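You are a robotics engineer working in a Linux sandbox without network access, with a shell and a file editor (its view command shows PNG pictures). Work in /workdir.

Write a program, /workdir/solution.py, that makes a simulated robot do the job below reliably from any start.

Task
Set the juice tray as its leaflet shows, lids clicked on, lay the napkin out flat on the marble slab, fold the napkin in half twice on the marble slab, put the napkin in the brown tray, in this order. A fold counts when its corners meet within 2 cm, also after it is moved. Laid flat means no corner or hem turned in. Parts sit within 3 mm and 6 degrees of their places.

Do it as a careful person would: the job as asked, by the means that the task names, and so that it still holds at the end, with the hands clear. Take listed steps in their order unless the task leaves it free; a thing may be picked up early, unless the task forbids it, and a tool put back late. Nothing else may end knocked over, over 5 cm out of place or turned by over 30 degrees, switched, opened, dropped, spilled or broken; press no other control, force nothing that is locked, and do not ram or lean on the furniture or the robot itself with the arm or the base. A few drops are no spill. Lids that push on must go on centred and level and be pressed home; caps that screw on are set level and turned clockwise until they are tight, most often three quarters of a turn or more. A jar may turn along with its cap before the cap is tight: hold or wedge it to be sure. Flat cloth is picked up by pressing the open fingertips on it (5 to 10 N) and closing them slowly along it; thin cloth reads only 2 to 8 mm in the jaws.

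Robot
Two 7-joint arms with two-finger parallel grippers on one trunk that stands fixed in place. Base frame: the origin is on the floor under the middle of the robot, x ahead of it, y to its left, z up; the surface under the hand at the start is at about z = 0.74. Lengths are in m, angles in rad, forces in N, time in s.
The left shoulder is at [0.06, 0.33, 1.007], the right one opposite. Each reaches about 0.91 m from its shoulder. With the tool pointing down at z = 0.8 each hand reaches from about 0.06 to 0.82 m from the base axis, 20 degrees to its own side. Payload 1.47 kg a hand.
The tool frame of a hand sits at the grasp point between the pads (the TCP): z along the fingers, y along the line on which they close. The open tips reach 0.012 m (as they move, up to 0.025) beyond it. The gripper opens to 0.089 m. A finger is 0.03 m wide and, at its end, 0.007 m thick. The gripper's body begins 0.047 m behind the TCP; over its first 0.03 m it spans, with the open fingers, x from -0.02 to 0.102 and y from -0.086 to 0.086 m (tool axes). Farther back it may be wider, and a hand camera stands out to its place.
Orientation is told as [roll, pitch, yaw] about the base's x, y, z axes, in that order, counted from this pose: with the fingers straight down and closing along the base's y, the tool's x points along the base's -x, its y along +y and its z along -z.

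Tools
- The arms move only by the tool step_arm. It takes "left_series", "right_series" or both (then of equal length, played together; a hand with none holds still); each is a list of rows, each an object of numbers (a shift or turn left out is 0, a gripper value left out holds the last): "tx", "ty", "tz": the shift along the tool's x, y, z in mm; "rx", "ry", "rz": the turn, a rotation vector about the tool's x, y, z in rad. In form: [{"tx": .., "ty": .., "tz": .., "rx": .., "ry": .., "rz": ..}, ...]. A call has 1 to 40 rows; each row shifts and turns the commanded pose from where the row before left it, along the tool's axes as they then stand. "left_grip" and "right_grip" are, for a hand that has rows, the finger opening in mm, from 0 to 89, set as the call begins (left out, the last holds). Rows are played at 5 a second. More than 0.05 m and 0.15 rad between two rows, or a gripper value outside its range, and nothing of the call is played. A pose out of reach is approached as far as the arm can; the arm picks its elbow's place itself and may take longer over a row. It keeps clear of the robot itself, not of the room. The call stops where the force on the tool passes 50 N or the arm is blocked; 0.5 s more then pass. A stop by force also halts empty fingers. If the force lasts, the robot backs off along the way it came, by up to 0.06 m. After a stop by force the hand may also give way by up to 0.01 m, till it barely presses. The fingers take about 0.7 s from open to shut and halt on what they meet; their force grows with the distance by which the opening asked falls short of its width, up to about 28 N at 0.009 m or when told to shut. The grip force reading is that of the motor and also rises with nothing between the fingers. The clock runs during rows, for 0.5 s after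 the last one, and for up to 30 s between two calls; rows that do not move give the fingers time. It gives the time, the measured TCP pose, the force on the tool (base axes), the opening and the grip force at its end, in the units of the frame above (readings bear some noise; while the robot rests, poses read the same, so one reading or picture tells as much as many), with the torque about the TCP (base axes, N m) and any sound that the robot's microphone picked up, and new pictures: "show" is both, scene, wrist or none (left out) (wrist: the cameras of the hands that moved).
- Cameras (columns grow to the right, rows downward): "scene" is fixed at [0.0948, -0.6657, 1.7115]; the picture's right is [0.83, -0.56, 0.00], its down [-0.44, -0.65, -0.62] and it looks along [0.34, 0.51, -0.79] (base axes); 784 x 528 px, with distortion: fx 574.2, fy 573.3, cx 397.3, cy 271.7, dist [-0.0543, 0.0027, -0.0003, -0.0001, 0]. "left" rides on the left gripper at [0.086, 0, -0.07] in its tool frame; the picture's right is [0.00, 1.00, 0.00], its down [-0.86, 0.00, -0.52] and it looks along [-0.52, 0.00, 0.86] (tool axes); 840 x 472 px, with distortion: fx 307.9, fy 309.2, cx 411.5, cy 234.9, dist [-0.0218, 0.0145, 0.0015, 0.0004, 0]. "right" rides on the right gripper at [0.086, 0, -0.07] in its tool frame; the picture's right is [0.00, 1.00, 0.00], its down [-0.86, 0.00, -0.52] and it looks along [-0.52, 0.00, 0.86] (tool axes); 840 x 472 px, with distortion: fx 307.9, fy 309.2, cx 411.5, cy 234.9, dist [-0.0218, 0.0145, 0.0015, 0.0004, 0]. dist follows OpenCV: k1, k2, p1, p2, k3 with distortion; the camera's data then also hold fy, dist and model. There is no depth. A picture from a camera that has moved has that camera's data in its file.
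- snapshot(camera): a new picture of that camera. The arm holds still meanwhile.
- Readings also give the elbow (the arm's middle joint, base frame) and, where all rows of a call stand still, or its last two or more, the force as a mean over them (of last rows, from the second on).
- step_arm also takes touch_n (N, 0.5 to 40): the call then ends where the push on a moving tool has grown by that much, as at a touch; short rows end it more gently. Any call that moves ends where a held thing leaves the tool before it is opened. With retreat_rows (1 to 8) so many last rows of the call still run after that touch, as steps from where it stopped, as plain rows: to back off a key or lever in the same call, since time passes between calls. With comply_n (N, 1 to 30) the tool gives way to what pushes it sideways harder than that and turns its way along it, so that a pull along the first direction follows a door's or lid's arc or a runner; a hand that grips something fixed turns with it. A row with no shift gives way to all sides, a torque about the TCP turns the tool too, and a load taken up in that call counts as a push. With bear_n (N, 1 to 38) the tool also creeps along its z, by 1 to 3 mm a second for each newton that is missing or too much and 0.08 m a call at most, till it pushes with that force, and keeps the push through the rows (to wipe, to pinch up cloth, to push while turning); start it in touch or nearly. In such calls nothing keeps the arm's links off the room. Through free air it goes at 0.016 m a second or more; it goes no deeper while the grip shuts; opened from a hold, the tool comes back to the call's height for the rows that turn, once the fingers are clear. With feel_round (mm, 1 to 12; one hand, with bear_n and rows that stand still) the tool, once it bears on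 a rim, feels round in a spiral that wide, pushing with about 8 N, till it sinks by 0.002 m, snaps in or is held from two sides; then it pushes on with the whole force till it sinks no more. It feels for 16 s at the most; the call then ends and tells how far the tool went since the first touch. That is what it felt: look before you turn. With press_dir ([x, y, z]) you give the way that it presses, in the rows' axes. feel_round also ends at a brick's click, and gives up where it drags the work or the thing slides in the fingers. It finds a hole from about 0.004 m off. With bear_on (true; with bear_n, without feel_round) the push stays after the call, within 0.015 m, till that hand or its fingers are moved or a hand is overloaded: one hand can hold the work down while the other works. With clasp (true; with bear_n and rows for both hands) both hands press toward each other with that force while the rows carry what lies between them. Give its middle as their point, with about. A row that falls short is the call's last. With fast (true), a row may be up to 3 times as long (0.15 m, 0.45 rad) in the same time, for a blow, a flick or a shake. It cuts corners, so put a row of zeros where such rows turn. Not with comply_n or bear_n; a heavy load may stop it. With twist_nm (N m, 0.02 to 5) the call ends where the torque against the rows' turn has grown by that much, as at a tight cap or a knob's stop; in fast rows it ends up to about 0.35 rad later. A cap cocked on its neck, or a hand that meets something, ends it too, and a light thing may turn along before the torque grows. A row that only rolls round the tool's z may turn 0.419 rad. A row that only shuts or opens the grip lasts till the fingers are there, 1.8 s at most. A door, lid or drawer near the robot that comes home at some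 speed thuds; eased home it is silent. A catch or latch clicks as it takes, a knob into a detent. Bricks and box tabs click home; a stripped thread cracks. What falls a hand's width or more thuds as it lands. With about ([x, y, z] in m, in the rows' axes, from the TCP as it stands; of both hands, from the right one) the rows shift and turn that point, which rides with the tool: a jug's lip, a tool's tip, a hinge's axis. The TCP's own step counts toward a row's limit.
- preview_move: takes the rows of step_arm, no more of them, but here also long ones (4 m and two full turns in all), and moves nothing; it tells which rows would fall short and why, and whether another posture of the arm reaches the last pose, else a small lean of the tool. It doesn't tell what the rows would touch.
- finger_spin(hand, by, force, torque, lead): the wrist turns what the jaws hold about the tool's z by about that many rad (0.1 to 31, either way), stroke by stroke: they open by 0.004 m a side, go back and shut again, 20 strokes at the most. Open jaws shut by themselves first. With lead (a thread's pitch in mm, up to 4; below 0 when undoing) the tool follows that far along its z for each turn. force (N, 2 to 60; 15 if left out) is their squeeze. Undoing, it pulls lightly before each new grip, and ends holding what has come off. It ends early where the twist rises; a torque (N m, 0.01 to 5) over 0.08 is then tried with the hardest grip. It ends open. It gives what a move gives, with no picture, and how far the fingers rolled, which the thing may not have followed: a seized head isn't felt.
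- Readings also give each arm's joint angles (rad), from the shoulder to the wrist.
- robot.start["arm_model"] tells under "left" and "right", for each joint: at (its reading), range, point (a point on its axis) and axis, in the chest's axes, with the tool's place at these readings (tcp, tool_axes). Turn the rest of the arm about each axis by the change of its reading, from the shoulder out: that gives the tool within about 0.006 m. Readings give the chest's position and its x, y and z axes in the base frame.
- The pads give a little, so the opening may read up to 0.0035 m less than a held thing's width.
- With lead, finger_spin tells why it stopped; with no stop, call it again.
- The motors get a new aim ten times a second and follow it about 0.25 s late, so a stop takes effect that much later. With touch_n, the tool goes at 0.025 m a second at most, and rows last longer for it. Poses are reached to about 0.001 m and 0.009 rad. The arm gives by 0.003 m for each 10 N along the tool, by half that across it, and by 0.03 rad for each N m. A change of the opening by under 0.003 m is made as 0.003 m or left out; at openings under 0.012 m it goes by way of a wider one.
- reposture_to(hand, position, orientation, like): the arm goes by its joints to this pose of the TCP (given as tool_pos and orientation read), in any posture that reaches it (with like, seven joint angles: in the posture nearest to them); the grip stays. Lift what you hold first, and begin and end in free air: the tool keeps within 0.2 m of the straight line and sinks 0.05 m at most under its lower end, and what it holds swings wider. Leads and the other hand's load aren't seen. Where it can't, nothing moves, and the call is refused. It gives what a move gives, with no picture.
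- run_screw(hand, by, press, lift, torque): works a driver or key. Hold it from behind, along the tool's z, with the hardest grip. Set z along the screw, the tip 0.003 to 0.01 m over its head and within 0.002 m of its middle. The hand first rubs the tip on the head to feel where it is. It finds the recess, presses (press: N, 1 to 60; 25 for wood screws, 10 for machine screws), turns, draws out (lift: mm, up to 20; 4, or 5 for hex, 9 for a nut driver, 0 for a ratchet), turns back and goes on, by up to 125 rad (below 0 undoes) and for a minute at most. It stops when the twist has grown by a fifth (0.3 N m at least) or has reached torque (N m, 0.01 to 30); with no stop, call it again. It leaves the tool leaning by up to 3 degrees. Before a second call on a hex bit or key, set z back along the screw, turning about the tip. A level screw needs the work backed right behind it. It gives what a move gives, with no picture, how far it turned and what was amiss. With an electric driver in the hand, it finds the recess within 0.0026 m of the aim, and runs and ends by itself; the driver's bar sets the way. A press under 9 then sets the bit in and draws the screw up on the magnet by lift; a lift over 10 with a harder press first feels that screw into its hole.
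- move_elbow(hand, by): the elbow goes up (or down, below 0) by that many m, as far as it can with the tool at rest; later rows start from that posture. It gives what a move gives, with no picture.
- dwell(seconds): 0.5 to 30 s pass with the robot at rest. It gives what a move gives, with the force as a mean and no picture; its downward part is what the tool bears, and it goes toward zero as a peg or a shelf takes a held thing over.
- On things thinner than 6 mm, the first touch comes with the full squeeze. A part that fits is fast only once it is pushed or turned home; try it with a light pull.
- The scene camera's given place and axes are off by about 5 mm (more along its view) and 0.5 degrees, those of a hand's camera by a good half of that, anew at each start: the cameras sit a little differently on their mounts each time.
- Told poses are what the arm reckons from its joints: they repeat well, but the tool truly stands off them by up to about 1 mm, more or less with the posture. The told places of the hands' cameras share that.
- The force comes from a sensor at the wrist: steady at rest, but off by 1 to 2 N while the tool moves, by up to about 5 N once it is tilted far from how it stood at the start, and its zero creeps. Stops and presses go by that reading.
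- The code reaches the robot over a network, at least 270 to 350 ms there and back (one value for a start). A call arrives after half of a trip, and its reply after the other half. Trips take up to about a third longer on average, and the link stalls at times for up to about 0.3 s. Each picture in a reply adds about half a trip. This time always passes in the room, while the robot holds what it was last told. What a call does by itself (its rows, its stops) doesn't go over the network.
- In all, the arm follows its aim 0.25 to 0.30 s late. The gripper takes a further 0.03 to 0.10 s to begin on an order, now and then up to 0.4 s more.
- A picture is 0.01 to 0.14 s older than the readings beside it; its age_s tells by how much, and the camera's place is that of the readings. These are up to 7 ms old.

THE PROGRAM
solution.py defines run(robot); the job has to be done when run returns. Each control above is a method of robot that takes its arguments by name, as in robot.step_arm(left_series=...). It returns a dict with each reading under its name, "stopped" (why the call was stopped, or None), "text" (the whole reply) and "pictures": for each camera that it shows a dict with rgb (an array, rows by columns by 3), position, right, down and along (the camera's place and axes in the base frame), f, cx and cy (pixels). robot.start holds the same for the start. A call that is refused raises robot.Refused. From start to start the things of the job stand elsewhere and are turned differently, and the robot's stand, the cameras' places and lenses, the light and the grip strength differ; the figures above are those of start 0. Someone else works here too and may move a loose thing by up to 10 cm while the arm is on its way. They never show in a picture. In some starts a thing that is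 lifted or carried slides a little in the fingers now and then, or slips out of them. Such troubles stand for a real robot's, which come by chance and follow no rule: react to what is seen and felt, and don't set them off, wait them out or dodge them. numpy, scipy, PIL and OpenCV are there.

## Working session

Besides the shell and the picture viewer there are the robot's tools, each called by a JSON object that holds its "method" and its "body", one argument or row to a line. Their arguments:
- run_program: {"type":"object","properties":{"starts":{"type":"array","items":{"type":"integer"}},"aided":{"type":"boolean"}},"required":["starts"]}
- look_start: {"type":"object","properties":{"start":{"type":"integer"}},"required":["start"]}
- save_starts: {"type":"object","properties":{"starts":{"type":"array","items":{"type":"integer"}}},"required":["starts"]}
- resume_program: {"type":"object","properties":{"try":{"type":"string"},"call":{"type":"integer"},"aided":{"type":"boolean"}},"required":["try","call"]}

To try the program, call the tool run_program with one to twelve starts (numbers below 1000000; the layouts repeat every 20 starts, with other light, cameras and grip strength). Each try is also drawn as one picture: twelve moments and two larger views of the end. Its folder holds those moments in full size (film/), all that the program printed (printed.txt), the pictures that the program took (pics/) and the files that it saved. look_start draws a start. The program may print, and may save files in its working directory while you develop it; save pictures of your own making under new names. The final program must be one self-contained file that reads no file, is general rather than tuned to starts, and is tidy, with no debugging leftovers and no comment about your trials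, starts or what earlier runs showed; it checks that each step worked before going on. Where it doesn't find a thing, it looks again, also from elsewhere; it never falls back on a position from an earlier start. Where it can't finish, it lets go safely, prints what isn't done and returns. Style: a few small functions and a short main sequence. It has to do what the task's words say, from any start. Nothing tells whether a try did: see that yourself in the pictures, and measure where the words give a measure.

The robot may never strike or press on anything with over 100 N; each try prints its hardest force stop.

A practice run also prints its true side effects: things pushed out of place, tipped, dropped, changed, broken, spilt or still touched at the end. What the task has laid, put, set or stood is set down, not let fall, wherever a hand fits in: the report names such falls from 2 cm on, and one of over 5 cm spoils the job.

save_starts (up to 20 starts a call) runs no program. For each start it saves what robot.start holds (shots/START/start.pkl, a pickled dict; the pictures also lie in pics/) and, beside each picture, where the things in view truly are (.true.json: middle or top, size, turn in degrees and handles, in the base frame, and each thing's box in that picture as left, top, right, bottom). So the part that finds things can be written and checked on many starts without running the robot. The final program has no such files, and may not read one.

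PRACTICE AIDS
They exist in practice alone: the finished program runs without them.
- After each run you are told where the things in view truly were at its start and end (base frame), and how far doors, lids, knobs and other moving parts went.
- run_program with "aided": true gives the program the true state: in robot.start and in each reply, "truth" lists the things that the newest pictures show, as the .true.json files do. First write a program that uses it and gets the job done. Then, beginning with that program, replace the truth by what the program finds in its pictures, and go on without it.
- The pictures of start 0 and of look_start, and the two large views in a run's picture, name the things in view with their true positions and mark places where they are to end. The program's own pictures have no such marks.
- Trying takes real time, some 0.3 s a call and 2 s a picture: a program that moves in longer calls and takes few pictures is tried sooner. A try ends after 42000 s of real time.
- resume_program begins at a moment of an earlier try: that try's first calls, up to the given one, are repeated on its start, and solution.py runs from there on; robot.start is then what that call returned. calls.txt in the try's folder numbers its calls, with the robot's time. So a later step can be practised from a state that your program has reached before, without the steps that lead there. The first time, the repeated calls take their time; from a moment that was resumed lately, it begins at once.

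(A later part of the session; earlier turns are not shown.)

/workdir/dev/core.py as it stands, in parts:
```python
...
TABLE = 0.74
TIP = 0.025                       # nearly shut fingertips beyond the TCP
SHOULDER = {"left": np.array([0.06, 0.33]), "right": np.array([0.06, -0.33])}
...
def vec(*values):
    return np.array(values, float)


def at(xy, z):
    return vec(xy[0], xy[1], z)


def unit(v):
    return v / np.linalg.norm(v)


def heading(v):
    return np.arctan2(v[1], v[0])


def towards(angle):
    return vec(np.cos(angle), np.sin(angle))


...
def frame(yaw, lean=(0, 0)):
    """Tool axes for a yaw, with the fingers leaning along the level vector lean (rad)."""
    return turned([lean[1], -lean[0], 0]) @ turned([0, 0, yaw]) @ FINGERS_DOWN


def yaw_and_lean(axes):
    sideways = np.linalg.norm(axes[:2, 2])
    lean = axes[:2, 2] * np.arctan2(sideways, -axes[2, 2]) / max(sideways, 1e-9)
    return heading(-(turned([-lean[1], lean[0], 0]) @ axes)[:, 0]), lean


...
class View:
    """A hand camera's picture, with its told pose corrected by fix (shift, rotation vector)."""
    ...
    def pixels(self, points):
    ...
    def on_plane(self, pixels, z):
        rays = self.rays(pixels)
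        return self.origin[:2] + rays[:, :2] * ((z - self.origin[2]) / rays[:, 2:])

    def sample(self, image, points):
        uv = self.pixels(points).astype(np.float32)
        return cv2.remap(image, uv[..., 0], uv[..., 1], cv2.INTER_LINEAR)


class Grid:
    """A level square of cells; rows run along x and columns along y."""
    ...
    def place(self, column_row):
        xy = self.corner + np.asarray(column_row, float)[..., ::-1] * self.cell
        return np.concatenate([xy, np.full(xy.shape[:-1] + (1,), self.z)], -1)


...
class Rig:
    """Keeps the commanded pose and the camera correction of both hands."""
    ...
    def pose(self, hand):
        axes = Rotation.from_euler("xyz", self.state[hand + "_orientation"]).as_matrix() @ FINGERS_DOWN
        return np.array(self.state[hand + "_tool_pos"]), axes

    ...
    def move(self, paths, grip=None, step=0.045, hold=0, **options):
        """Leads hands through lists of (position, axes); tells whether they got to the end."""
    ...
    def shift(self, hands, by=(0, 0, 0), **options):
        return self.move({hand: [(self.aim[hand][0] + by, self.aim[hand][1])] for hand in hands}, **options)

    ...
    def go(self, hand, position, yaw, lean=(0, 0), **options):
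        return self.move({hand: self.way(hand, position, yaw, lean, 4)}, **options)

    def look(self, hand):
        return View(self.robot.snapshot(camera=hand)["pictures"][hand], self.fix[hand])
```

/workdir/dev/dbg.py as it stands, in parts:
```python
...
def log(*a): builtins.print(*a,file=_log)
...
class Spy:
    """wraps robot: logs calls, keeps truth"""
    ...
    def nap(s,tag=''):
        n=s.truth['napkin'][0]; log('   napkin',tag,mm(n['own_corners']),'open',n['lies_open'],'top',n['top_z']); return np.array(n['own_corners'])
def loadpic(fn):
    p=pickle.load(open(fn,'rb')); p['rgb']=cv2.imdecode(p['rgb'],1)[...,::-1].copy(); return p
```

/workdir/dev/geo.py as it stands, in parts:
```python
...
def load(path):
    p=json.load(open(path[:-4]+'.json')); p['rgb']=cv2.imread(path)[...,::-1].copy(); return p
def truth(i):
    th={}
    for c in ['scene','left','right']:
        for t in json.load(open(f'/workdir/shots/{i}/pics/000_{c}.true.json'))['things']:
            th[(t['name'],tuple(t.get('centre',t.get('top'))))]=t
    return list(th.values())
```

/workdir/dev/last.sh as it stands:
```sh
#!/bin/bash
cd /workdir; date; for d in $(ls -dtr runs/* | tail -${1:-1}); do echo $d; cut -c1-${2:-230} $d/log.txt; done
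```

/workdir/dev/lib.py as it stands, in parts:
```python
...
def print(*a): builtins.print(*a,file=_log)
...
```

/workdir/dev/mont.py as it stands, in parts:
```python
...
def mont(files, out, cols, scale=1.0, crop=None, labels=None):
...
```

{"method": "run_program", "body": {
  "starts": [0,3,14,15],
  "aided": true
}}

```text
start 0: the program ran to its end; ended at 32 s after 19 calls; force stops 0; side effects: none; picture: runs/014_start0/film.png
truly, at the start (base frame, m): white spice shaker middle [0.586, -0.488, 0.767], turned -118.0 degrees; green juice cup middle [0.37, -0.088, 0.782], turned 124.0 degrees; steel straw middle [0.481, -0.467, 0.82], turned -89.0 degrees; orange juice cup middle [0.328, -0.184, 0.782], turned -84.0 degrees; steel straw middle [0.525, -0.466, 0.82], turned -89.0 degrees; green cup lid middle [0.36, -0.432, 0.754], turned -97.0 degrees; orange cup lid middle [0.386, -0.344, 0.754], turned 5.0 degrees; napkin middle [0.685, 0.177, 0.759], its own corners [[0.785, 0.207, 0.744], [0.773, 0.114, 0.741], [0.644, 0.035, 0.741], [0.612, 0.262, 0.741]], 40% lying open; marble slab top [0.465, 0.125, 0.74], turned -90.0 degrees; brown tray top [0.545, -0.185, 0.746], turned -90.0 degrees; clear shot beaker middle [0.355, -0.607, 0.767], turned -90.0 degrees; clear juicing bowl middle [0.38, -0.75, 0.767], turned -90.0 degrees; black pulp beaker middle [0.355, -0.522, 0.767], turned -90.0 degrees; orange shaft seal middle [0.455, -0.635, 0.746], turned -90.0 degrees; green froth sieve middle [0.44, -0.555, 0.752], turned -90.0 degrees; white wiper cage middle [0.37, -0.905, 0.771], turned -70.0 degrees
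truly, at the end (base frame, m): white spice shaker middle [0.586, -0.488, 0.767], turned -118.0 degrees; green juice cup middle [0.37, -0.088, 0.782], turned 124.0 degrees; steel straw middle [0.481, -0.467, 0.82], turned -89.0 degrees; orange juice cup middle [0.328, -0.184, 0.782], turned -84.0 degrees; steel straw middle [0.525, -0.466, 0.82], turned -89.0 degrees; green cup lid middle [0.36, -0.432, 0.754], turned -97.0 degrees; orange cup lid middle [0.386, -0.344, 0.754], turned 5.0 degrees; napkin middle [0.685, 0.177, 0.759], its own corners [[0.785, 0.207, 0.744], [0.773, 0.114, 0.741], [0.644, 0.035, 0.741], [0.612, 0.262, 0.741]], 40% lying open; marble slab top [0.465, 0.125, 0.74], turned -90.0 degrees; brown tray top [0.545, -0.185, 0.746], turned -90.0 degrees; brown tray middle [0.545, -0.24, 0.751], turned -90.0 degrees

start 3: the program ran to its end; ended at 43 s after 20 calls; force stops 0; side effects: none; picture: runs/014_start3/film.png
truly, at the start (base frame, m): white spice shaker middle [0.444, -0.357, 0.767], turned -85.0 degrees; green juice cup middle [0.329, 0.044, 0.783], turned 0.0 degrees; steel straw middle [0.551, -0.393, 0.82], turned -77.0 degrees; orange juice cup middle [0.312, -0.068, 0.782], turned 84.0 degrees; steel straw middle [0.594, -0.383, 0.82], turned -77.0 degrees; green cup lid middle [0.319, -0.308, 0.754], turned 128.0 degrees; orange cup lid middle [0.317, -0.189, 0.754], turned -129.0 degrees; napkin middle [0.658, 0.247, 0.754], its own corners [[0.72, 0.298, 0.768], [0.772, 0.245, 0.742], [0.665, 0.106, 0.776], [0.551, 0.286, 0.749]], 39% lying open; marble slab top [0.415, 0.225, 0.74], turned -90.0 degrees; brown tray top [0.495, -0.085, 0.746], turned -90.0 degrees; brown tray middle [0.495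, -0.14, 0.751], turned -90.0 degrees; green pusher middle [0.47, -0.46, 0.781], turned -90.0 degrees; black pulp beaker middle [0.305, -0.422, 0.767], turned -90.0 degrees; steel straw holder middle [0.573, -0.388, 0.762], turned -77.0 degrees; green froth sieve middle [0.39, -0.455, 0.752], turned -90.0 degrees; leaflet middle [0.754, -0.033, 0.873], turned -89.0 degrees
truly, at the end (base frame, m): white spice shaker middle [0.444, -0.357, 0.767], turned -85.0 degrees; green juice cup middle [0.329, 0.044, 0.783], turned 0.0 degrees; steel straw middle [0.551, -0.393, 0.82], turned -77.0 degrees; orange juice cup middle [0.312, -0.068, 0.782], turned 84.0 degrees; steel straw middle [0.594, -0.383, 0.82], turned -77.0 degrees; green cup lid middle [0.319, -0.308, 0.754], turned 128.0 degrees; orange cup lid middle [0.317, -0.189, 0.754], turned -129.0 degrees; napkin middle [0.658, 0.247, 0.754], its own corners [[0.72, 0.298, 0.768], [0.772, 0.245, 0.742], [0.665, 0.106, 0.776], [0.551, 0.286, 0.749]], 39% lying open; marble slab top [0.415, 0.225, 0.74], turned -90.0 degrees; brown tray top [0.495, -0.085, 0.746], turned -90.0 degrees; brown tray middle [0.495, -0.14, 0.751], turned -90.0 degrees; leaflet middle [0.754, -0.033, 0.873], turned -89.0 degrees

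start 14: the program ran to its end; ended at 44 s after 20 calls; force stops 0; side effects: none; picture: runs/014_start14/film.png
truly, at the start (base frame, m): white spice shaker middle [0.311, -0.286, 0.767], turned 95.0 degrees; green juice cup middle [0.276, 0.044, 0.782], turned 133.0 degrees; steel straw middle [0.489, -0.339, 0.82], turned -71.0 degrees; orange juice cup middle [0.262, -0.05, 0.782], turned -130.0 degrees; steel straw middle [0.531, -0.325, 0.82], turned -71.0 degrees; green cup lid middle [0.217, -0.261, 0.754], turned -123.0 degrees; orange cup lid middle [0.267, -0.149, 0.754], turned -83.0 degrees; napkin middle [0.585, 0.291, 0.755], its own corners [[0.648, 0.351, 0.779], [0.697, 0.286, 0.741], [0.615, 0.174, 0.766], [0.469, 0.331, 0.741]], 41% lying open; marble slab top [0.365, 0.275, 0.74], turned -90.0 degrees; brown tray top [0.445, -0.035, 0.746], turned -90.0 degrees; leaflet middle [0.723, -0.054, 0.873], turned -81.0 degrees; steel straw holder middle [0.51, -0.332, 0.762], turned -71.0 degrees; brown tray middle [0.445, -0.09, 0.751], turned -90.0 degrees; red feed hopper middle [0.515, -0.425, 0.76], turned -90.0 degrees; green pusher middle [0.42, -0.41, 0.781], turned -90.0 degrees; green froth sieve middle [0.34, -0.405, 0.752], turned -90.0 degrees
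truly, at the end (base frame, m): white spice shaker middle [0.311, -0.286, 0.767], turned 95.0 degrees; green juice cup middle [0.276, 0.044, 0.782], turned 133.0 degrees; steel straw middle [0.489, -0.339, 0.82], turned -71.0 degrees; orange juice cup middle [0.262, -0.05, 0.782], turned -130.0 degrees; steel straw middle [0.531, -0.325, 0.82], turned -71.0 degrees; green cup lid middle [0.217, -0.261, 0.754], turned -123.0 degrees; orange cup lid middle [0.267, -0.149, 0.754], turned -83.0 degrees; napkin middle [0.585, 0.291, 0.755], its own corners [[0.648, 0.351, 0.779], [0.697, 0.286, 0.741], [0.615, 0.174, 0.766], [0.469, 0.331, 0.741]], 41% lying open; marble slab top [0.365, 0.275, 0.74], turned -90.0 degrees; brown tray top [0.445, -0.035, 0.746], turned -90.0 degrees; brown tray middle [0.445, -0.09, 0.751], turned -90.0 degrees; leaflet middle [0.723, -0.054, 0.873], turned -81.0 degrees

start 15: the program ran to its end; ended at 32 s after 19 calls; force stops 0; side effects: none; picture: runs/014_start15/film.png
truly, at the start (base frame, m): white spice shaker middle [0.505, -0.441, 0.767], turned 113.0 degrees; green juice cup middle [0.383, -0.034, 0.782], turned -99.0 degrees; steel straw middle [0.601, -0.429, 0.82], turned -82.0 degrees; orange juice cup middle [0.399, -0.115, 0.782], turned 3.0 degrees; steel straw middle [0.645, -0.423, 0.82], turned -82.0 degrees; green cup lid middle [0.423, -0.346, 0.754], turned -79.0 degrees; orange cup lid middle [0.414, -0.206, 0.754], turned 169.0 degrees; napkin middle [0.783, 0.226, 0.756], its own corners [[0.875, 0.277, 0.749], [0.891, 0.218, 0.754], [0.746, 0.089, 0.783], [0.693, 0.288, 0.741]], 38% lying open; marble slab top [0.515, 0.175, 0.74], turned -90.0 degrees; brown tray top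 [0.595, -0.135, 0.746], turned -90.0 degrees; clear shot beaker middle [0.405, -0.557, 0.767], turned -90.0 degrees; clear juicing bowl middle [0.43, -0.7, 0.767], turned -90.0 degrees; black pulp beaker middle [0.405, -0.472, 0.767], turned -90.0 degrees; white wiper cage middle [0.42, -0.855, 0.771], turned -70.0 degrees; orange shaft seal middle [0.505, -0.585, 0.746], turned -90.0 degrees; green froth sieve middle [0.49, -0.505, 0.752], turned -90.0 degrees
truly, at the end (base frame, m): white spice shaker middle [0.505, -0.441, 0.767], turned 113.0 degrees; green juice cup middle [0.383, -0.034, 0.782], turned -99.0 degrees; steel straw middle [0.601, -0.429, 0.82], turned -82.0 degrees; orange juice cup middle [0.399, -0.115, 0.782], turned 3.0 degrees; steel straw middle [0.645, -0.423, 0.82], turned -82.0 degrees; green cup lid middle [0.423, -0.346, 0.754], turned -79.0 degrees; orange cup lid middle [0.414, -0.206, 0.754], turned 169.0 degrees; napkin middle [0.783, 0.226, 0.756], its own corners [[0.875, 0.277, 0.749], [0.891, 0.218, 0.754], [0.746, 0.089, 0.783], [0.693, 0.288, 0.741]], 38% lying open; marble slab top [0.515, 0.175, 0.74], turned -90.0 degrees; brown tray top [0.595, -0.135, 0.746], turned -90.0 degrees; brown tray middle [0.595, -0.19, 0.751], turned -90.0 degrees
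```

```bash
cd /workdir && cat > dev/pv.py <<'E'
# pv.py RUNGLOB PICGLOB cols scale  -> m1.png of pkl pictures
import sys,glob,pickle,cv2
from mont import mont
fs=[]
for r in sys.argv[1].split(','):
  for d in sorted(glob.glob('/workdir/runs/'+r+'*')):
    for g in sys.argv[2].split(','): fs+=sorted(glob.glob(d+'/'+g+'*.pkl'))
ims=[cv2.imdecode(pickle.load(open(f,'rb'))['rgb'],1) for f in fs]
mont(ims,'/workdir/dev/m1.png',int(sys.argv[3]),float(sys.argv[4]),labels=[f.split('/')[3]+' '+f.split('/')[4][:-4] for f in fs])
E
cat dev/mont.py; dev/last.sh 1; cd dev; python pv.py 014_start3 p 3 0.62
```

```text
import sys, cv2, numpy as np
def mont(files, out, cols, scale=1.0, crop=None, labels=None):
    ims=[]
    for i,f in enumerate(files):
        im=cv2.imread(f) if isinstance(f,str) else f.copy()
        if crop: im=im[crop[1]:crop[3],crop[0]:crop[2]]
        im=cv2.resize(im,None,fx=scale,fy=scale,interpolation=cv2.INTER_AREA if scale<1 else cv2.INTER_CUBIC)
        cv2.putText(im,str(labels[i] if labels else i),(5,20),0,0.6,(0,255,255),2)
        ims.append(im)
    h=max(i.shape[0] for i in ims); w=max(i.shape[1] for i in ims)
    ims=[cv2.copyMakeBorder(i,0,h-i.shape[0],0,w-i.shape[1],0) for i in ims]
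    while len(ims)%cols: ims.append(np.zeros_like(ims[0]))
    cv2.imwrite(out,np.vstack([np.hstack(ims[r:r+cols]) for r in range(0,len(ims),cols)]))
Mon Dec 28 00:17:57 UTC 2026
runs/014_start14
[1] t=2  |l [383,186,1040] F[-0.1, -0.1, -0.1] w88.8 g0   W3
[2] pic p01_l
[3] t=6  |l [430,198,910] F[-0.3, 0.0, 0.3] w88.8 g0   W11
[4] pic p02_l
[5] t=10  |l [460,195,990] F[-0.1, 0.0, 0.0] w88.8 g0   W18
[6] pic p03_l
[7] t=14  |l [429,195,891] F[0.0, -0.1, 0.2] w88.8 g0   W24
[8] pic p04_l
[9] t=17  |l [349,501,1000] F[-0.1, 0.0, 0.0] w88.8 g0   W30
[10] t=26  |r [397,-392,1035] F[0.0, 0.1, 0.0] w88.8 g0   W40
[11] t=28  |r [372,-414,1040] F[0.2, 0.0, 0.1] w88.8 g0   W43
[12] pic p05_r
[13] t=31  |r [432,-196,1040] F[-0.1, 0.0, 0.1] w88.8 g0   W48
[14] pic p06_r
[15] t=35  |r [429,138,940] F[0.2, 0.0, -0.1] w88.8 g0   W53
[16] pic p07_r
[17] t=39  |r [430,115,990] F[0.0, 0.2, 0.0] w88.8 g0   W59
[18] pic p08_r
[19] t=43  |r [404,112,940] F[0.2, 0.1, 0.2] w88.8 g0   W64
[20] pic p09_r
```

View /workdir/dev/m1.png

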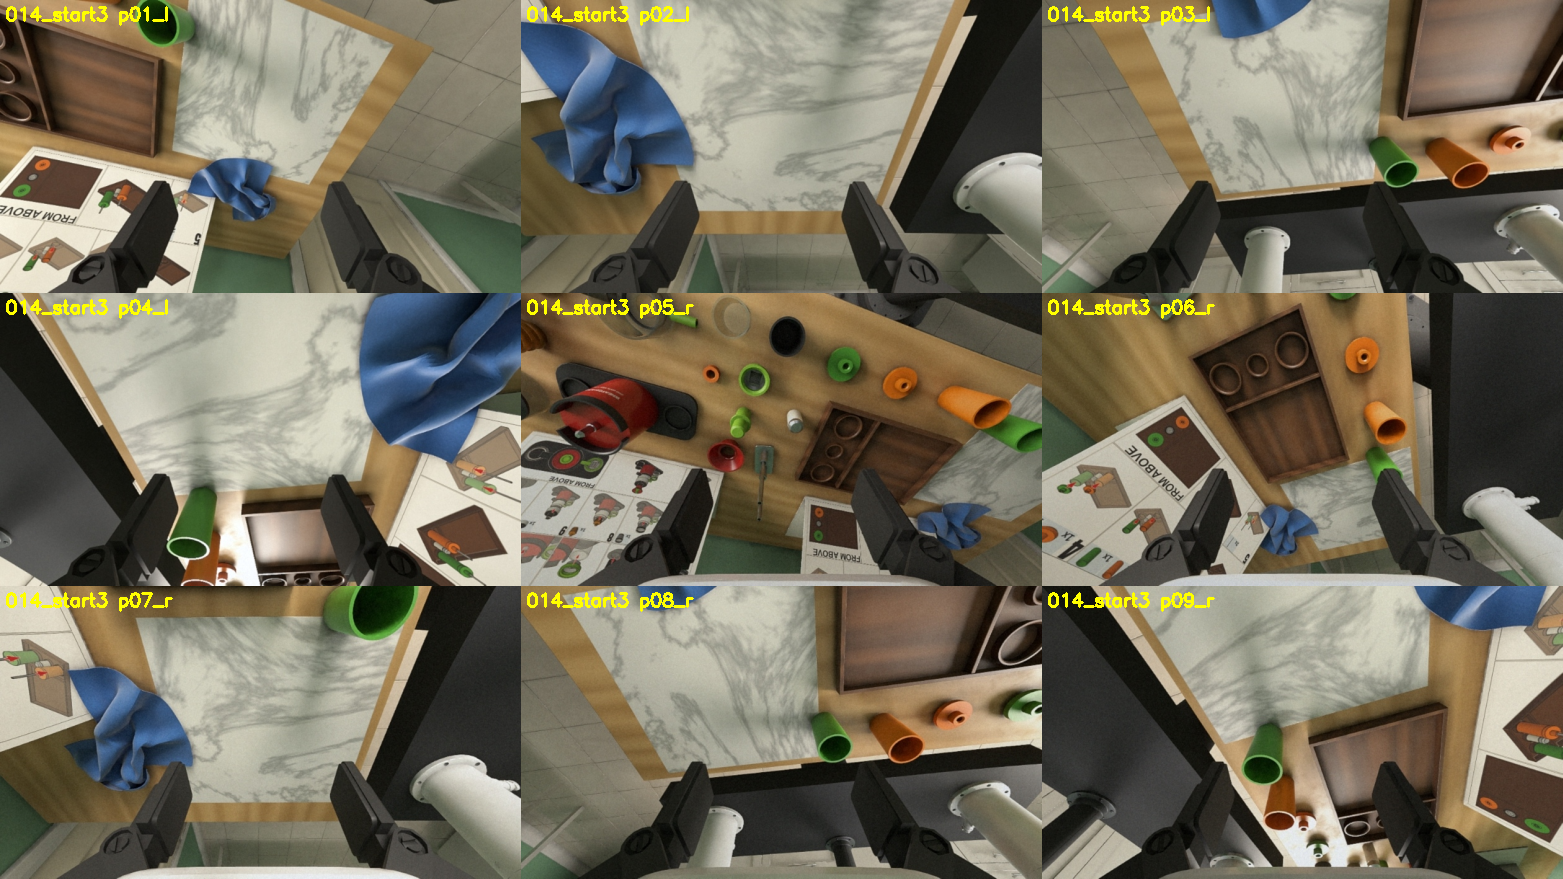

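```bash
cd /workdir/dev && cat > calib.py <<'E'
from core import *

def steep_cells(view, grid, limit=0.85):
    """Cells of a grid that the view shows from well above."""
    u, v = np.moveaxis(view.pixels(grid.points), -1, 0)
    height, width = view.rgb.shape[:2]
    off = np.linalg.norm(grid.points[..., :2] - view.origin[:2], axis=-1)
    return (u > 2) & (u < width - 3) & (v > 2) & (v < 0.6 * height) & (off < np.tan(limit) * (view.origin[2] - grid.z))

def veins(view, grid):
    """The marble's pattern seen from straight above, and where it is seen."""
    top = view.sample(view.rgb, grid.points).astype(np.float32) + 1
    grey = np.log(top.mean(-1))
    pale = (top.min(-1) > 0.72 * top.max(-1)) & (top.mean(-1) > 50) & steep_cells(view, grid)
    pattern = cv2.GaussianBlur(grey, (0, 0), 1.3) - cv2.GaussianBlur(grey, (0, 0), 6)
    return np.clip(128 + 900 * pattern, 0, 255).astype(np.uint8), ndimage.binary_erosion(pale, iterations=14)

def fit_camera(pictures, centre):
    """The correction of a camera's mount that makes several pictures of the marble agree."""
    fix, grid = np.zeros(6), Grid(centre, 0.22, TABLE)
    for _ in range(3):
        views = [View(picture, fix) for picture in pictures]
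        maps = [veins(view, grid) for view in views]
        pairs = []
        for i, j in zip(*np.triu_indices(len(views), 1)):
            (first, seen), (second, also) = maps[i], maps[j]
            spots = cv2.goodFeaturesToTrack(first, 120, 0.03, 9, mask=(seen & also).astype(np.uint8), blockSize=11)
            if spots is None:
                continue
            found, good, _ = cv2.calcOpticalFlowPyrLK(first, second, spots, None, winSize=(31, 31), maxLevel=2)
            back = cv2.calcOpticalFlowPyrLK(second, first, found, None, winSize=(31, 31), maxLevel=2)[0]
            good = (good[:, 0] == 1) & (np.linalg.norm(back - spots, axis=-1)[:, 0] < 0.5)
            if good.any():
                pairs.append((i, j, views[i].pixels(grid.place(spots[good, 0])), views[j].pixels(grid.place(found[good, 0]))))

        def misfit(trial):
            views = [View(picture, trial) for picture in pictures]
            gaps = [(views[i].on_plane(a, TABLE) - views[j].on_plane(b, TABLE)).ravel() for i, j, a, b in pairs]
            return np.concatenate(gaps + [trial * vec(0.05, 0.05, 0.05, 0.02, 0.02, 0.02)]) * 1000

        result = least_squares(misfit, fix, loss="soft_l1", f_scale=0.4, x_scale=0.003)
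        fix = result.x
        print(len(result.fun), np.median(abs(result.fun)).round(2), np.round(fix*1000,2))
    return fix
E
cat > tcal.py <<'E'
import sys,glob,os
os.chdir('/tmp')
from dbg import *; from calib import *
from mont import mont
ims=[]
for s in (0,3,14,15):
    fs=sorted(glob.glob(f'/workdir/runs/014_start{s}/p*.pkl')); P=[loadpic(f) for f in fs]
    S=[t for t in P[0]['truth'] if t['name']=='marble slab'][0]['top']
    for pics in (P[:4],P[6:9]):
        t=time.time(); fix=fit_camera(pics,(0.43,0.2)); print(s,time.time()-t)
        g=Grid(S,0.2,0.74,0.0008)
        if s in(3,15):
          for f in (np.zeros(6),fix):
            im=np.mean([View(p,f).sample(p['rgb'],g.points) for p in pics],0).astype(np.uint8)[...,::-1].copy()
            cv2.rectangle(im,(int(0.03/0.0008),int(0.035/0.0008)),(int(0.37/0.0008),int(0.365/0.0008)),(0,0,255),1)
            ims.append(im)
mont(ims,'/workdir/dev/m1.png',4,0.8)
E
python tcal.py
```

```text
848 0.14 [-1.13 -0.26  5.96 -4.57  3.15  0.16]
844 0.15 [-1.1  -0.27  6.03 -4.53  2.89  0.87]
832 0.15 [-1.12 -0.28  6.03 -4.57  3.05  0.49]
0 0.9157679080963135
372 0.12 [ 1.16  3.73  3.24  7.23 -4.99  1.94]
388 0.14 [ 1.16  3.55  3.39  6.78 -4.89  1.53]
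374 0.12 [ 1.16  3.49  3.49  6.7  -5.07  2.2 ]
0 0.6248233318328857
1070 0.09 [ 3.53 -0.24  0.72 -3.46  2.08 -5.2 ]
1032 0.1 [ 3.54 -0.25  0.76 -3.46  1.94 -4.71]
1030 0.1 [ 3.54 -0.24  0.76 -3.45  1.96 -4.81]
3 0.8790526390075684
622 0.11 [-4.    1.48 -0.92 -4.24  3.51 -5.98]
630 0.12 [-4.03  1.67 -1.3  -4.    3.8  -6.75]
632 0.11 [-4.02  1.61 -1.25 -4.13  3.68 -6.43]
3 0.6676921844482422
1346 0.13 [-3.27 -3.    3.56 -0.84  4.34 -9.31]
1320 0.13 [-3.25 -2.96  3.41 -0.76  4.3  -9.45]
1334 0.13 [-3.26 -2.95  3.41 -0.75  4.37 -9.63]
14 0.8698725700378418
606 0.12 [ 0.74  1.17 -0.22 -1.4   1.49  2.31]
606 0.12 [ 0.66  1.15 -0.57 -1.73  1.53  2.85]
606 0.13 [ 0.7   1.07 -0.42 -1.84  1.38  3.01]
14 0.5647838115692139
782 0.12 [-0.2  -0.43 -2.61 -0.75  2.79 -5.83]
782 0.12 [-0.24 -0.4  -2.67 -0.71  2.89 -5.88]
778 0.12 [-0.24 -0.39 -2.67 -0.69  2.88 -5.85]
15 0.8019657135009766
342 0.07 [ 0.95  1.75  2.54 -3.66  1.51 -1.4 ]
324 0.08 [ 0.91  1.83  2.58 -3.4   1.84 -2.15]
316 0.08 [ 0.88  1.91  2.47 -3.24  2.03 -2.39]
15 0.6043426990509033
```

View /workdir/dev/m1.png

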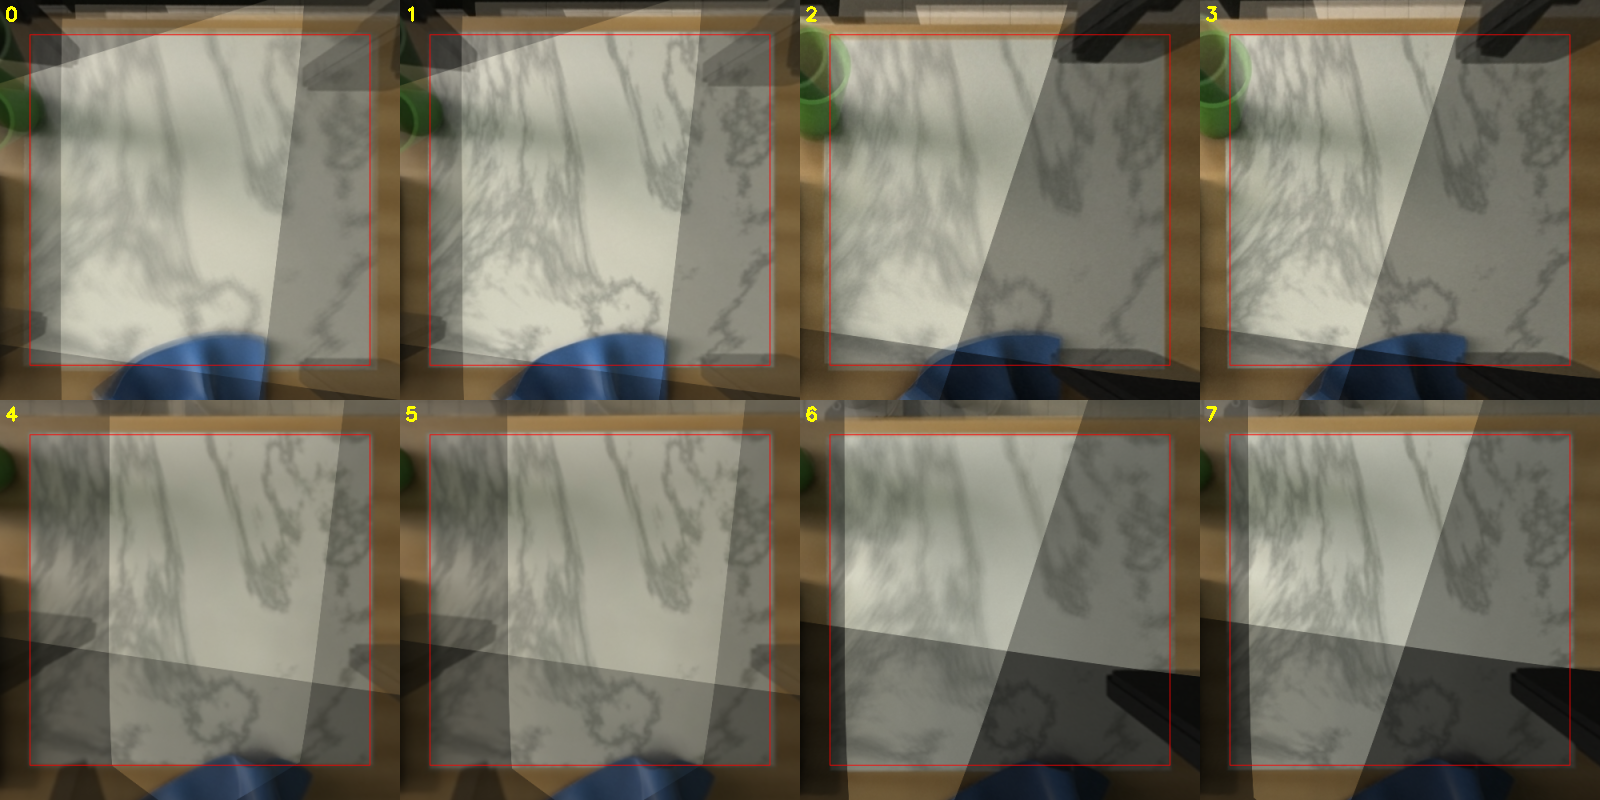

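```bash
cd /workdir
cat > dev/cl.py <<'E'
from dbg import *
BOTH=('left','right')
def reaching(hand, tip, yaw, lean=(0, 0)):
    """The pose that puts the fingertips there, leaning out or in as far as the arm needs."""
    out = unit(tip[:2] - SHOULDER[hand])
    for extra in sorted(np.arange(-0.5, 1.0, 0.025), key=abs):
        axes = frame(yaw, np.array(lean) + extra * out)
        wrist = tip - 0.289 * axes[:, 2] - at(SHOULDER[hand], 1.007)
        if np.linalg.norm(wrist) < 0.69 and np.linalg.norm(wrist[:2]) > 0.215:
            break
    return tip - TIP * axes[:, 2], axes
def tip_of(rig,h): return rig.aim[h][0]+TIP*rig.aim[h][1][:,2]
def pinch(rig,tg,w=0.036,f=6,lift=0.02):
    """tg: hand -> (xy,yaw); hands are above already"""
    rig.move({h:[reaching(h,at(p,TABLE+0.04),y),reaching(h,at(p,TABLE+0.005),y)] for h,(p,y) in tg.items()},grip=w)
    rig.shift(tg,hold=2,bear_n=f)
    rig.shift(tg,grip=0,bear_n=f)
    rig.shift(tg,(0,0,lift),step=0.01)
    for h in tg: rig.aim[h]=(rig.pose(h)[0],rig.aim[h][1])
    return [rig.width(h) for h in tg]
def above(rig,h,p,yaw,z=0.12,**kw):
    P,R=reaching(h,at(p,TABLE+z),yaw); rig.go(h,P,yaw,yaw_and_lean(R)[1],**kw)
def toplook(rig,spy,S,tag=''):
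    rig.go('left',at(S[:2]+vec(0.0,-0.05),TABLE+0.2),4.71,(0,0.35),grip=0.089); spy.tag='_'+tag; v=rig.look('left'); spy.tag=''; spy.nap(tag); return v
E
cat > solution.py <<'E'
import sys; sys.path.insert(0,'/workdir/dev')
from cl import *
def run(robot):
    spy=Spy(robot); rig=Rig(spy)
    S=np.array(spy.truth['marble slab'][0]['top'])[:2]; c=spy.nap()[:,:2]
    d=heading(c[2]-c[3])+0.75
    p=c[3]+0.027*towards(d); yl=d+np.pi/2
    log('d',d)
    above(rig,'left',p,yl); rig.look('left')
    pinch(rig,{'left':(p,yl)})
    YL,YR=0.785,2.356
    rig.move({'left':[reaching('left',at(p,TABLE+0.05),yl),reaching('left',at(S+vec(-0.10,0.12),TABLE+0.05),YL)]},step=0.025)
    above(rig,'right',S+vec(0.0,-0.15),1.57,0.2); rig.look('right'); c=spy.nap()[:,:2]
    d=heading(c[3]-c[2])-0.75; p=c[2]+0.027*towards(d); yr=d+np.pi/2; log('d',d)
    above(rig,'right',p,yr); rig.look('right')
    pinch(rig,{'right':(p,yr)})
    def hem(x,h,half,lean=0): return {'left':reaching('left',at(S+vec(x,half),TABLE+h),YL,(lean,0)),'right':reaching('right',at(S+vec(x,-half),TABLE+h),YR,(lean,0))}
    def path(pts):
        ps=[hem(*q) for q in pts]; return {h:[q[h] for q in ps] for h in BOTH}
    rig.move(path([(-0.03,0.12,0.105),(0.05,0.22,0.11),(0.1,0.31,0.112)]),step=0.025,grip=0)
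    rig.move(path([(0.19,0.31,0.112)]),step=0.02,hold=3); spy.nap()
    rig.move(path([(0.18,0.27,0.112),(0.14,0.235,0.112),(0.09,0.18,0.112),(0,0.08,0.112),(-0.05,0.035,0.112),(-0.09,0.02,0.112),(-0.10,0.004,0.112)]),step=0.02)
    rig.shift(BOTH,hold=2,bear_n=3)
    out={'left':vec(-1,1,0)*0.707,'right':vec(-1,-1,0)*0.707}
    rig.move({h:[(rig.aim[h][0]+0.015*out[h],rig.aim[h][1])] for h in BOTH},grip=0.04,step=0.005,hold=1,bear_n=3)
    rig.shift(BOTH,(0,0,0.08))
    above(rig,'right',S+vec(-0.1,-0.4),1.57,0.22)
    toplook(rig,spy,S,'flat')
E
```

```text
(no output)
```

{"method": "run_program", "body": {
  "starts": [0,8,14,15],
  "aided": true
}}

```text
start 0: the program ran to its end; ended at 55 s after 24 calls; force stops 0; side effects: none; picture: runs/015_start0/film.png
truly, at the start (base frame, m): white spice shaker middle [0.586, -0.488, 0.767], turned -118.0 degrees; green juice cup middle [0.37, -0.088, 0.782], turned 124.0 degrees; steel straw middle [0.481, -0.467, 0.82], turned -89.0 degrees; orange juice cup middle [0.328, -0.184, 0.782], turned -84.0 degrees; steel straw middle [0.525, -0.466, 0.82], turned -89.0 degrees; green cup lid middle [0.36, -0.432, 0.754], turned -97.0 degrees; orange cup lid middle [0.386, -0.344, 0.754], turned 5.0 degrees; napkin middle [0.685, 0.177, 0.759], its own corners [[0.785, 0.207, 0.744], [0.773, 0.114, 0.741], [0.644, 0.035, 0.741], [0.612, 0.262, 0.741]], 40% lying open; marble slab top [0.465, 0.125, 0.74], turned -90.0 degrees; brown tray top [0.545, -0.185, 0.746], turned -90.0 degrees; clear shot beaker middle [0.355, -0.607, 0.767], turned -90.0 degrees; clear juicing bowl middle [0.38, -0.75, 0.767], turned -90.0 degrees; black pulp beaker middle [0.355, -0.522, 0.767], turned -90.0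 degrees; orange shaft seal middle [0.455, -0.635, 0.746], turned -90.0 degrees; green froth sieve middle [0.44, -0.555, 0.752], turned -90.0 degrees; white wiper cage middle [0.37, -0.905, 0.771], turned -70.0 degrees
truly, at the end (base frame, m): white spice shaker middle [0.586, -0.488, 0.767], turned -118.0 degrees; green juice cup middle [0.37, -0.088, 0.782], turned 124.0 degrees; steel straw middle [0.481, -0.467, 0.82], turned -89.0 degrees; orange juice cup middle [0.328, -0.184, 0.782], turned -84.0 degrees; steel straw middle [0.525, -0.466, 0.82], turned -89.0 degrees; green cup lid middle [0.36, -0.432, 0.754], turned -97.0 degrees; orange cup lid middle [0.386, -0.344, 0.754], turned 5.0 degrees; napkin middle [0.685, 0.179, 0.758], its own corners [[0.786, 0.208, 0.743], [0.773, 0.114, 0.741], [0.647, 0.045, 0.741], [0.596, 0.266, 0.747]], 41% lying open; marble slab top [0.465, 0.125, 0.74], turned -90.0 degrees; brown tray top [0.545, -0.185, 0.746], turned -90.0 degrees; brown tray middle [0.545, -0.24, 0.751], turned -90.0 degrees; black pulp beaker middle [0.355, -0.522, 0.767], turned -90.0 degrees; steel straw holder middle [0.503, -0.467, 0.762], turned -89.0 degrees; green froth sieve middle [0.44, -0.555, 0.752], turned -90.0 degrees; green pusher middle [0.52, -0.56, 0.781], turned -90.0 degrees; clear shot beaker middle [0.355, -0.607, 0.767], turned -90.0 degrees

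start 8: the program ran to its end; ended at 68 s after 24 calls; force stops 0; side effects: none; picture: runs/015_start8/film.png
truly, at the start (base frame, m): white spice shaker middle [0.615, -0.302, 0.767], turned -12.0 degrees; green juice cup middle [0.361, -0.009, 0.782], turned 137.0 degrees; steel straw middle [0.512, -0.303, 0.82], turned -102.0 degrees; orange juice cup middle [0.327, -0.109, 0.782], turned -176.0 degrees; steel straw middle [0.555, -0.312, 0.82], turned -102.0 degrees; green cup lid middle [0.323, -0.262, 0.754], turned 59.0 degrees; orange cup lid middle [0.434, -0.326, 0.754], turned -9.0 degrees; napkin middle [0.651, 0.337, 0.755], its own corners [[0.705, 0.415, 0.751], [0.761, 0.356, 0.741], [0.705, 0.202, 0.741], [0.531, 0.348, 0.741]], 41% lying open; marble slab top [0.465, 0.275, 0.74], turned -90.0 degrees; brown tray top [0.545, -0.035, 0.746], turned -90.0 degrees; black pulp beaker middle [0.355, -0.372, 0.767], turned -90.0 degrees; steel straw holder middle [0.534, -0.308, 0.762], turned -102.0 degrees; green froth sieve middle [0.44, -0.405, 0.752], turned -90.0 degrees; green pusher middle [0.52, -0.41, 0.781], turned -90.0 degrees; brown tray middle [0.545, -0.09, 0.751], turned -90.0 degrees; clear shot beaker middle [0.355, -0.457, 0.767], turned -90.0 degrees
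truly, at the end (base frame, m): white spice shaker middle [0.615, -0.302, 0.767], turned -12.0 degrees; green juice cup middle [0.361, -0.009, 0.782], turned 137.0 degrees; orange juice cup middle [0.327, -0.109, 0.782], turned -176.0 degrees; steel straw middle [0.555, -0.312, 0.82], turned -102.0 degrees; green cup lid middle [0.323, -0.262, 0.754], turned 59.0 degrees; orange cup lid middle [0.434, -0.326, 0.754], turned -9.0 degrees; napkin middle [0.581, 0.178, 0.754], its own corners [[0.476, 0.293, 0.741], [0.629, 0.109, 0.741], [0.717, 0.13, 0.748], [0.62, 0.132, 0.742]], 32% lying open; marble slab top [0.465, 0.275, 0.74], turned -90.0 degrees; brown tray top [0.545, -0.035, 0.746], turned -90.0 degrees; brown tray middle [0.545, -0.09, 0.751], turned -90.0 degrees; black pulp beaker middle [0.355, -0.372, 0.767], turned -90.0 degrees; steel straw holder middle [0.534, -0.308, 0.762], turned -102.0 degrees; green froth sieve middle [0.44, -0.405, 0.752], turned -90.0 degrees; clear shot beaker middle [0.355, -0.457, 0.767], turned -90.0 degrees; orange shaft seal middle [0.455, -0.485, 0.746], turned -90.0 degrees; red feed hopper middle [0.615, -0.425, 0.76], turned -90.0 degrees

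start 14: the program ran to its end; ended at 61 s after 24 calls; force stops 0; side effects: none; picture: runs/015_start14/film.png
truly, at the start (base frame, m): white spice shaker middle [0.311, -0.286, 0.767], turned 95.0 degrees; green juice cup middle [0.276, 0.044, 0.782], turned 133.0 degrees; steel straw middle [0.489, -0.339, 0.82], turned -71.0 degrees; orange juice cup middle [0.262, -0.05, 0.782], turned -130.0 degrees; steel straw middle [0.531, -0.325, 0.82], turned -71.0 degrees; green cup lid middle [0.217, -0.261, 0.754], turned -123.0 degrees; orange cup lid middle [0.267, -0.149, 0.754], turned -83.0 degrees; napkin middle [0.585, 0.291, 0.755], its own corners [[0.648, 0.351, 0.779], [0.697, 0.286, 0.741], [0.615, 0.174, 0.766], [0.469, 0.331, 0.741]], 41% lying open; marble slab top [0.365, 0.275, 0.74], turned -90.0 degrees; brown tray top [0.445, -0.035, 0.746], turned -90.0 degrees; leaflet middle [0.723, -0.054, 0.873], turned -81.0 degrees; steel straw holder middle [0.51, -0.332, 0.762], turned -71.0 degrees; brown tray middle [0.445, -0.09, 0.751], turned -90.0 degrees; red feed hopper middle [0.515, -0.425, 0.76], turned -90.0 degrees; green pusher middle [0.42, -0.41, 0.781], turned -90.0 degrees; green froth sieve middle [0.34, -0.405, 0.752], turned -90.0 degrees
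truly, at the end (base frame, m): green juice cup middle [0.276, 0.044, 0.782], turned 133.0 degrees; steel straw middle [0.489, -0.339, 0.82], turned -71.0 degrees; orange juice cup middle [0.262, -0.05, 0.782], turned -130.0 degrees; steel straw middle [0.531, -0.325, 0.82], turned -71.0 degrees; green cup lid middle [0.217, -0.261, 0.754], turned -123.0 degrees; orange cup lid middle [0.267, -0.149, 0.754], turned -83.0 degrees; napkin middle [0.364, 0.354, 0.755], its own corners [[0.4, 0.369, 0.741], [0.469, 0.349, 0.778], [0.349, 0.389, 0.741], [0.234, 0.383, 0.748]], 30% lying open; marble slab top [0.365, 0.275, 0.74], turned -90.0 degrees; brown tray top [0.445, -0.035, 0.746], turned -90.0 degrees; brown tray middle [0.445, -0.09, 0.751], turned -90.0 degrees; steel straw holder middle [0.51, -0.332, 0.762], turned -71.0 degrees; clear shot beaker middle [0.255, -0.457, 0.767], turned -90.0 degrees; red feed hopper middle [0.515, -0.425, 0.76], turned -90.0 degrees

start 15: the program ran to its end; ended at 59 s after 24 calls; force stops 0; side effects: none; picture: runs/015_start15/film.png
truly, at the start (base frame, m): white spice shaker middle [0.505, -0.441, 0.767], turned 113.0 degrees; green juice cup middle [0.383, -0.034, 0.782], turned -99.0 degrees; steel straw middle [0.601, -0.429, 0.82], turned -82.0 degrees; orange juice cup middle [0.399, -0.115, 0.782], turned 3.0 degrees; steel straw middle [0.645, -0.423, 0.82], turned -82.0 degrees; green cup lid middle [0.423, -0.346, 0.754], turned -79.0 degrees; orange cup lid middle [0.414, -0.206, 0.754], turned 169.0 degrees; napkin middle [0.783, 0.226, 0.756], its own corners [[0.875, 0.277, 0.749], [0.891, 0.218, 0.754], [0.746, 0.089, 0.783], [0.693, 0.288, 0.741]], 38% lying open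; marble slab top [0.515, 0.175, 0.74], turned -90.0 degrees; brown tray top [0.595, -0.135, 0.746], turned -90.0 degrees; clear shot beaker middle [0.405, -0.557, 0.767], turned -90.0 degrees; clear juicing bowl middle [0.43, -0.7, 0.767], turned -90.0 degrees; black pulp beaker middle [0.405, -0.472, 0.767], turned -90.0 degrees; white wiper cage middle [0.42, -0.855, 0.771], turned -70.0 degrees; orange shaft seal middle [0.505, -0.585, 0.746], turned -90.0 degrees; green froth sieve middle [0.49, -0.505, 0.752], turned -90.0 degrees
truly, at the end (base frame, m): green juice cup middle [0.383, -0.034, 0.782], turned -99.0 degrees; steel straw middle [0.601, -0.429, 0.82], turned -82.0 degrees; orange juice cup middle [0.399, -0.115, 0.782], turned 3.0 degrees; steel straw middle [0.645, -0.423, 0.82], turned -82.0 degrees; green cup lid middle [0.423, -0.346, 0.754], turned -79.0 degrees; orange cup lid middle [0.414, -0.206, 0.754], turned 169.0 degrees; napkin middle [0.536, 0.254, 0.753], its own corners [[0.581, 0.316, 0.741], [0.618, 0.193, 0.741], [0.542, 0.296, 0.741], [0.413, 0.309, 0.741]], 35% lying open; marble slab top [0.515, 0.175, 0.74], turned -90.0 degrees; brown tray top [0.595, -0.135, 0.746], turned -90.0 degrees; brown tray middle [0.595, -0.19, 0.751], turned -90.0 degrees; black pulp beaker middle [0.405, -0.472, 0.767], turned -90.0 degrees; steel straw holder middle [0.623, -0.426, 0.762], turned -82.0 degrees; green pusher middle [0.57, -0.51, 0.781], turned -90.0 degrees; clear shot beaker middle [0.405, -0.557, 0.767], turned -90.0 degrees; leaflet middle [0.881, -0.091, 0.873], turned -92.0 degrees; orange shaft seal middle [0.505, -0.585, 0.746], turned -90.0 degrees
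```

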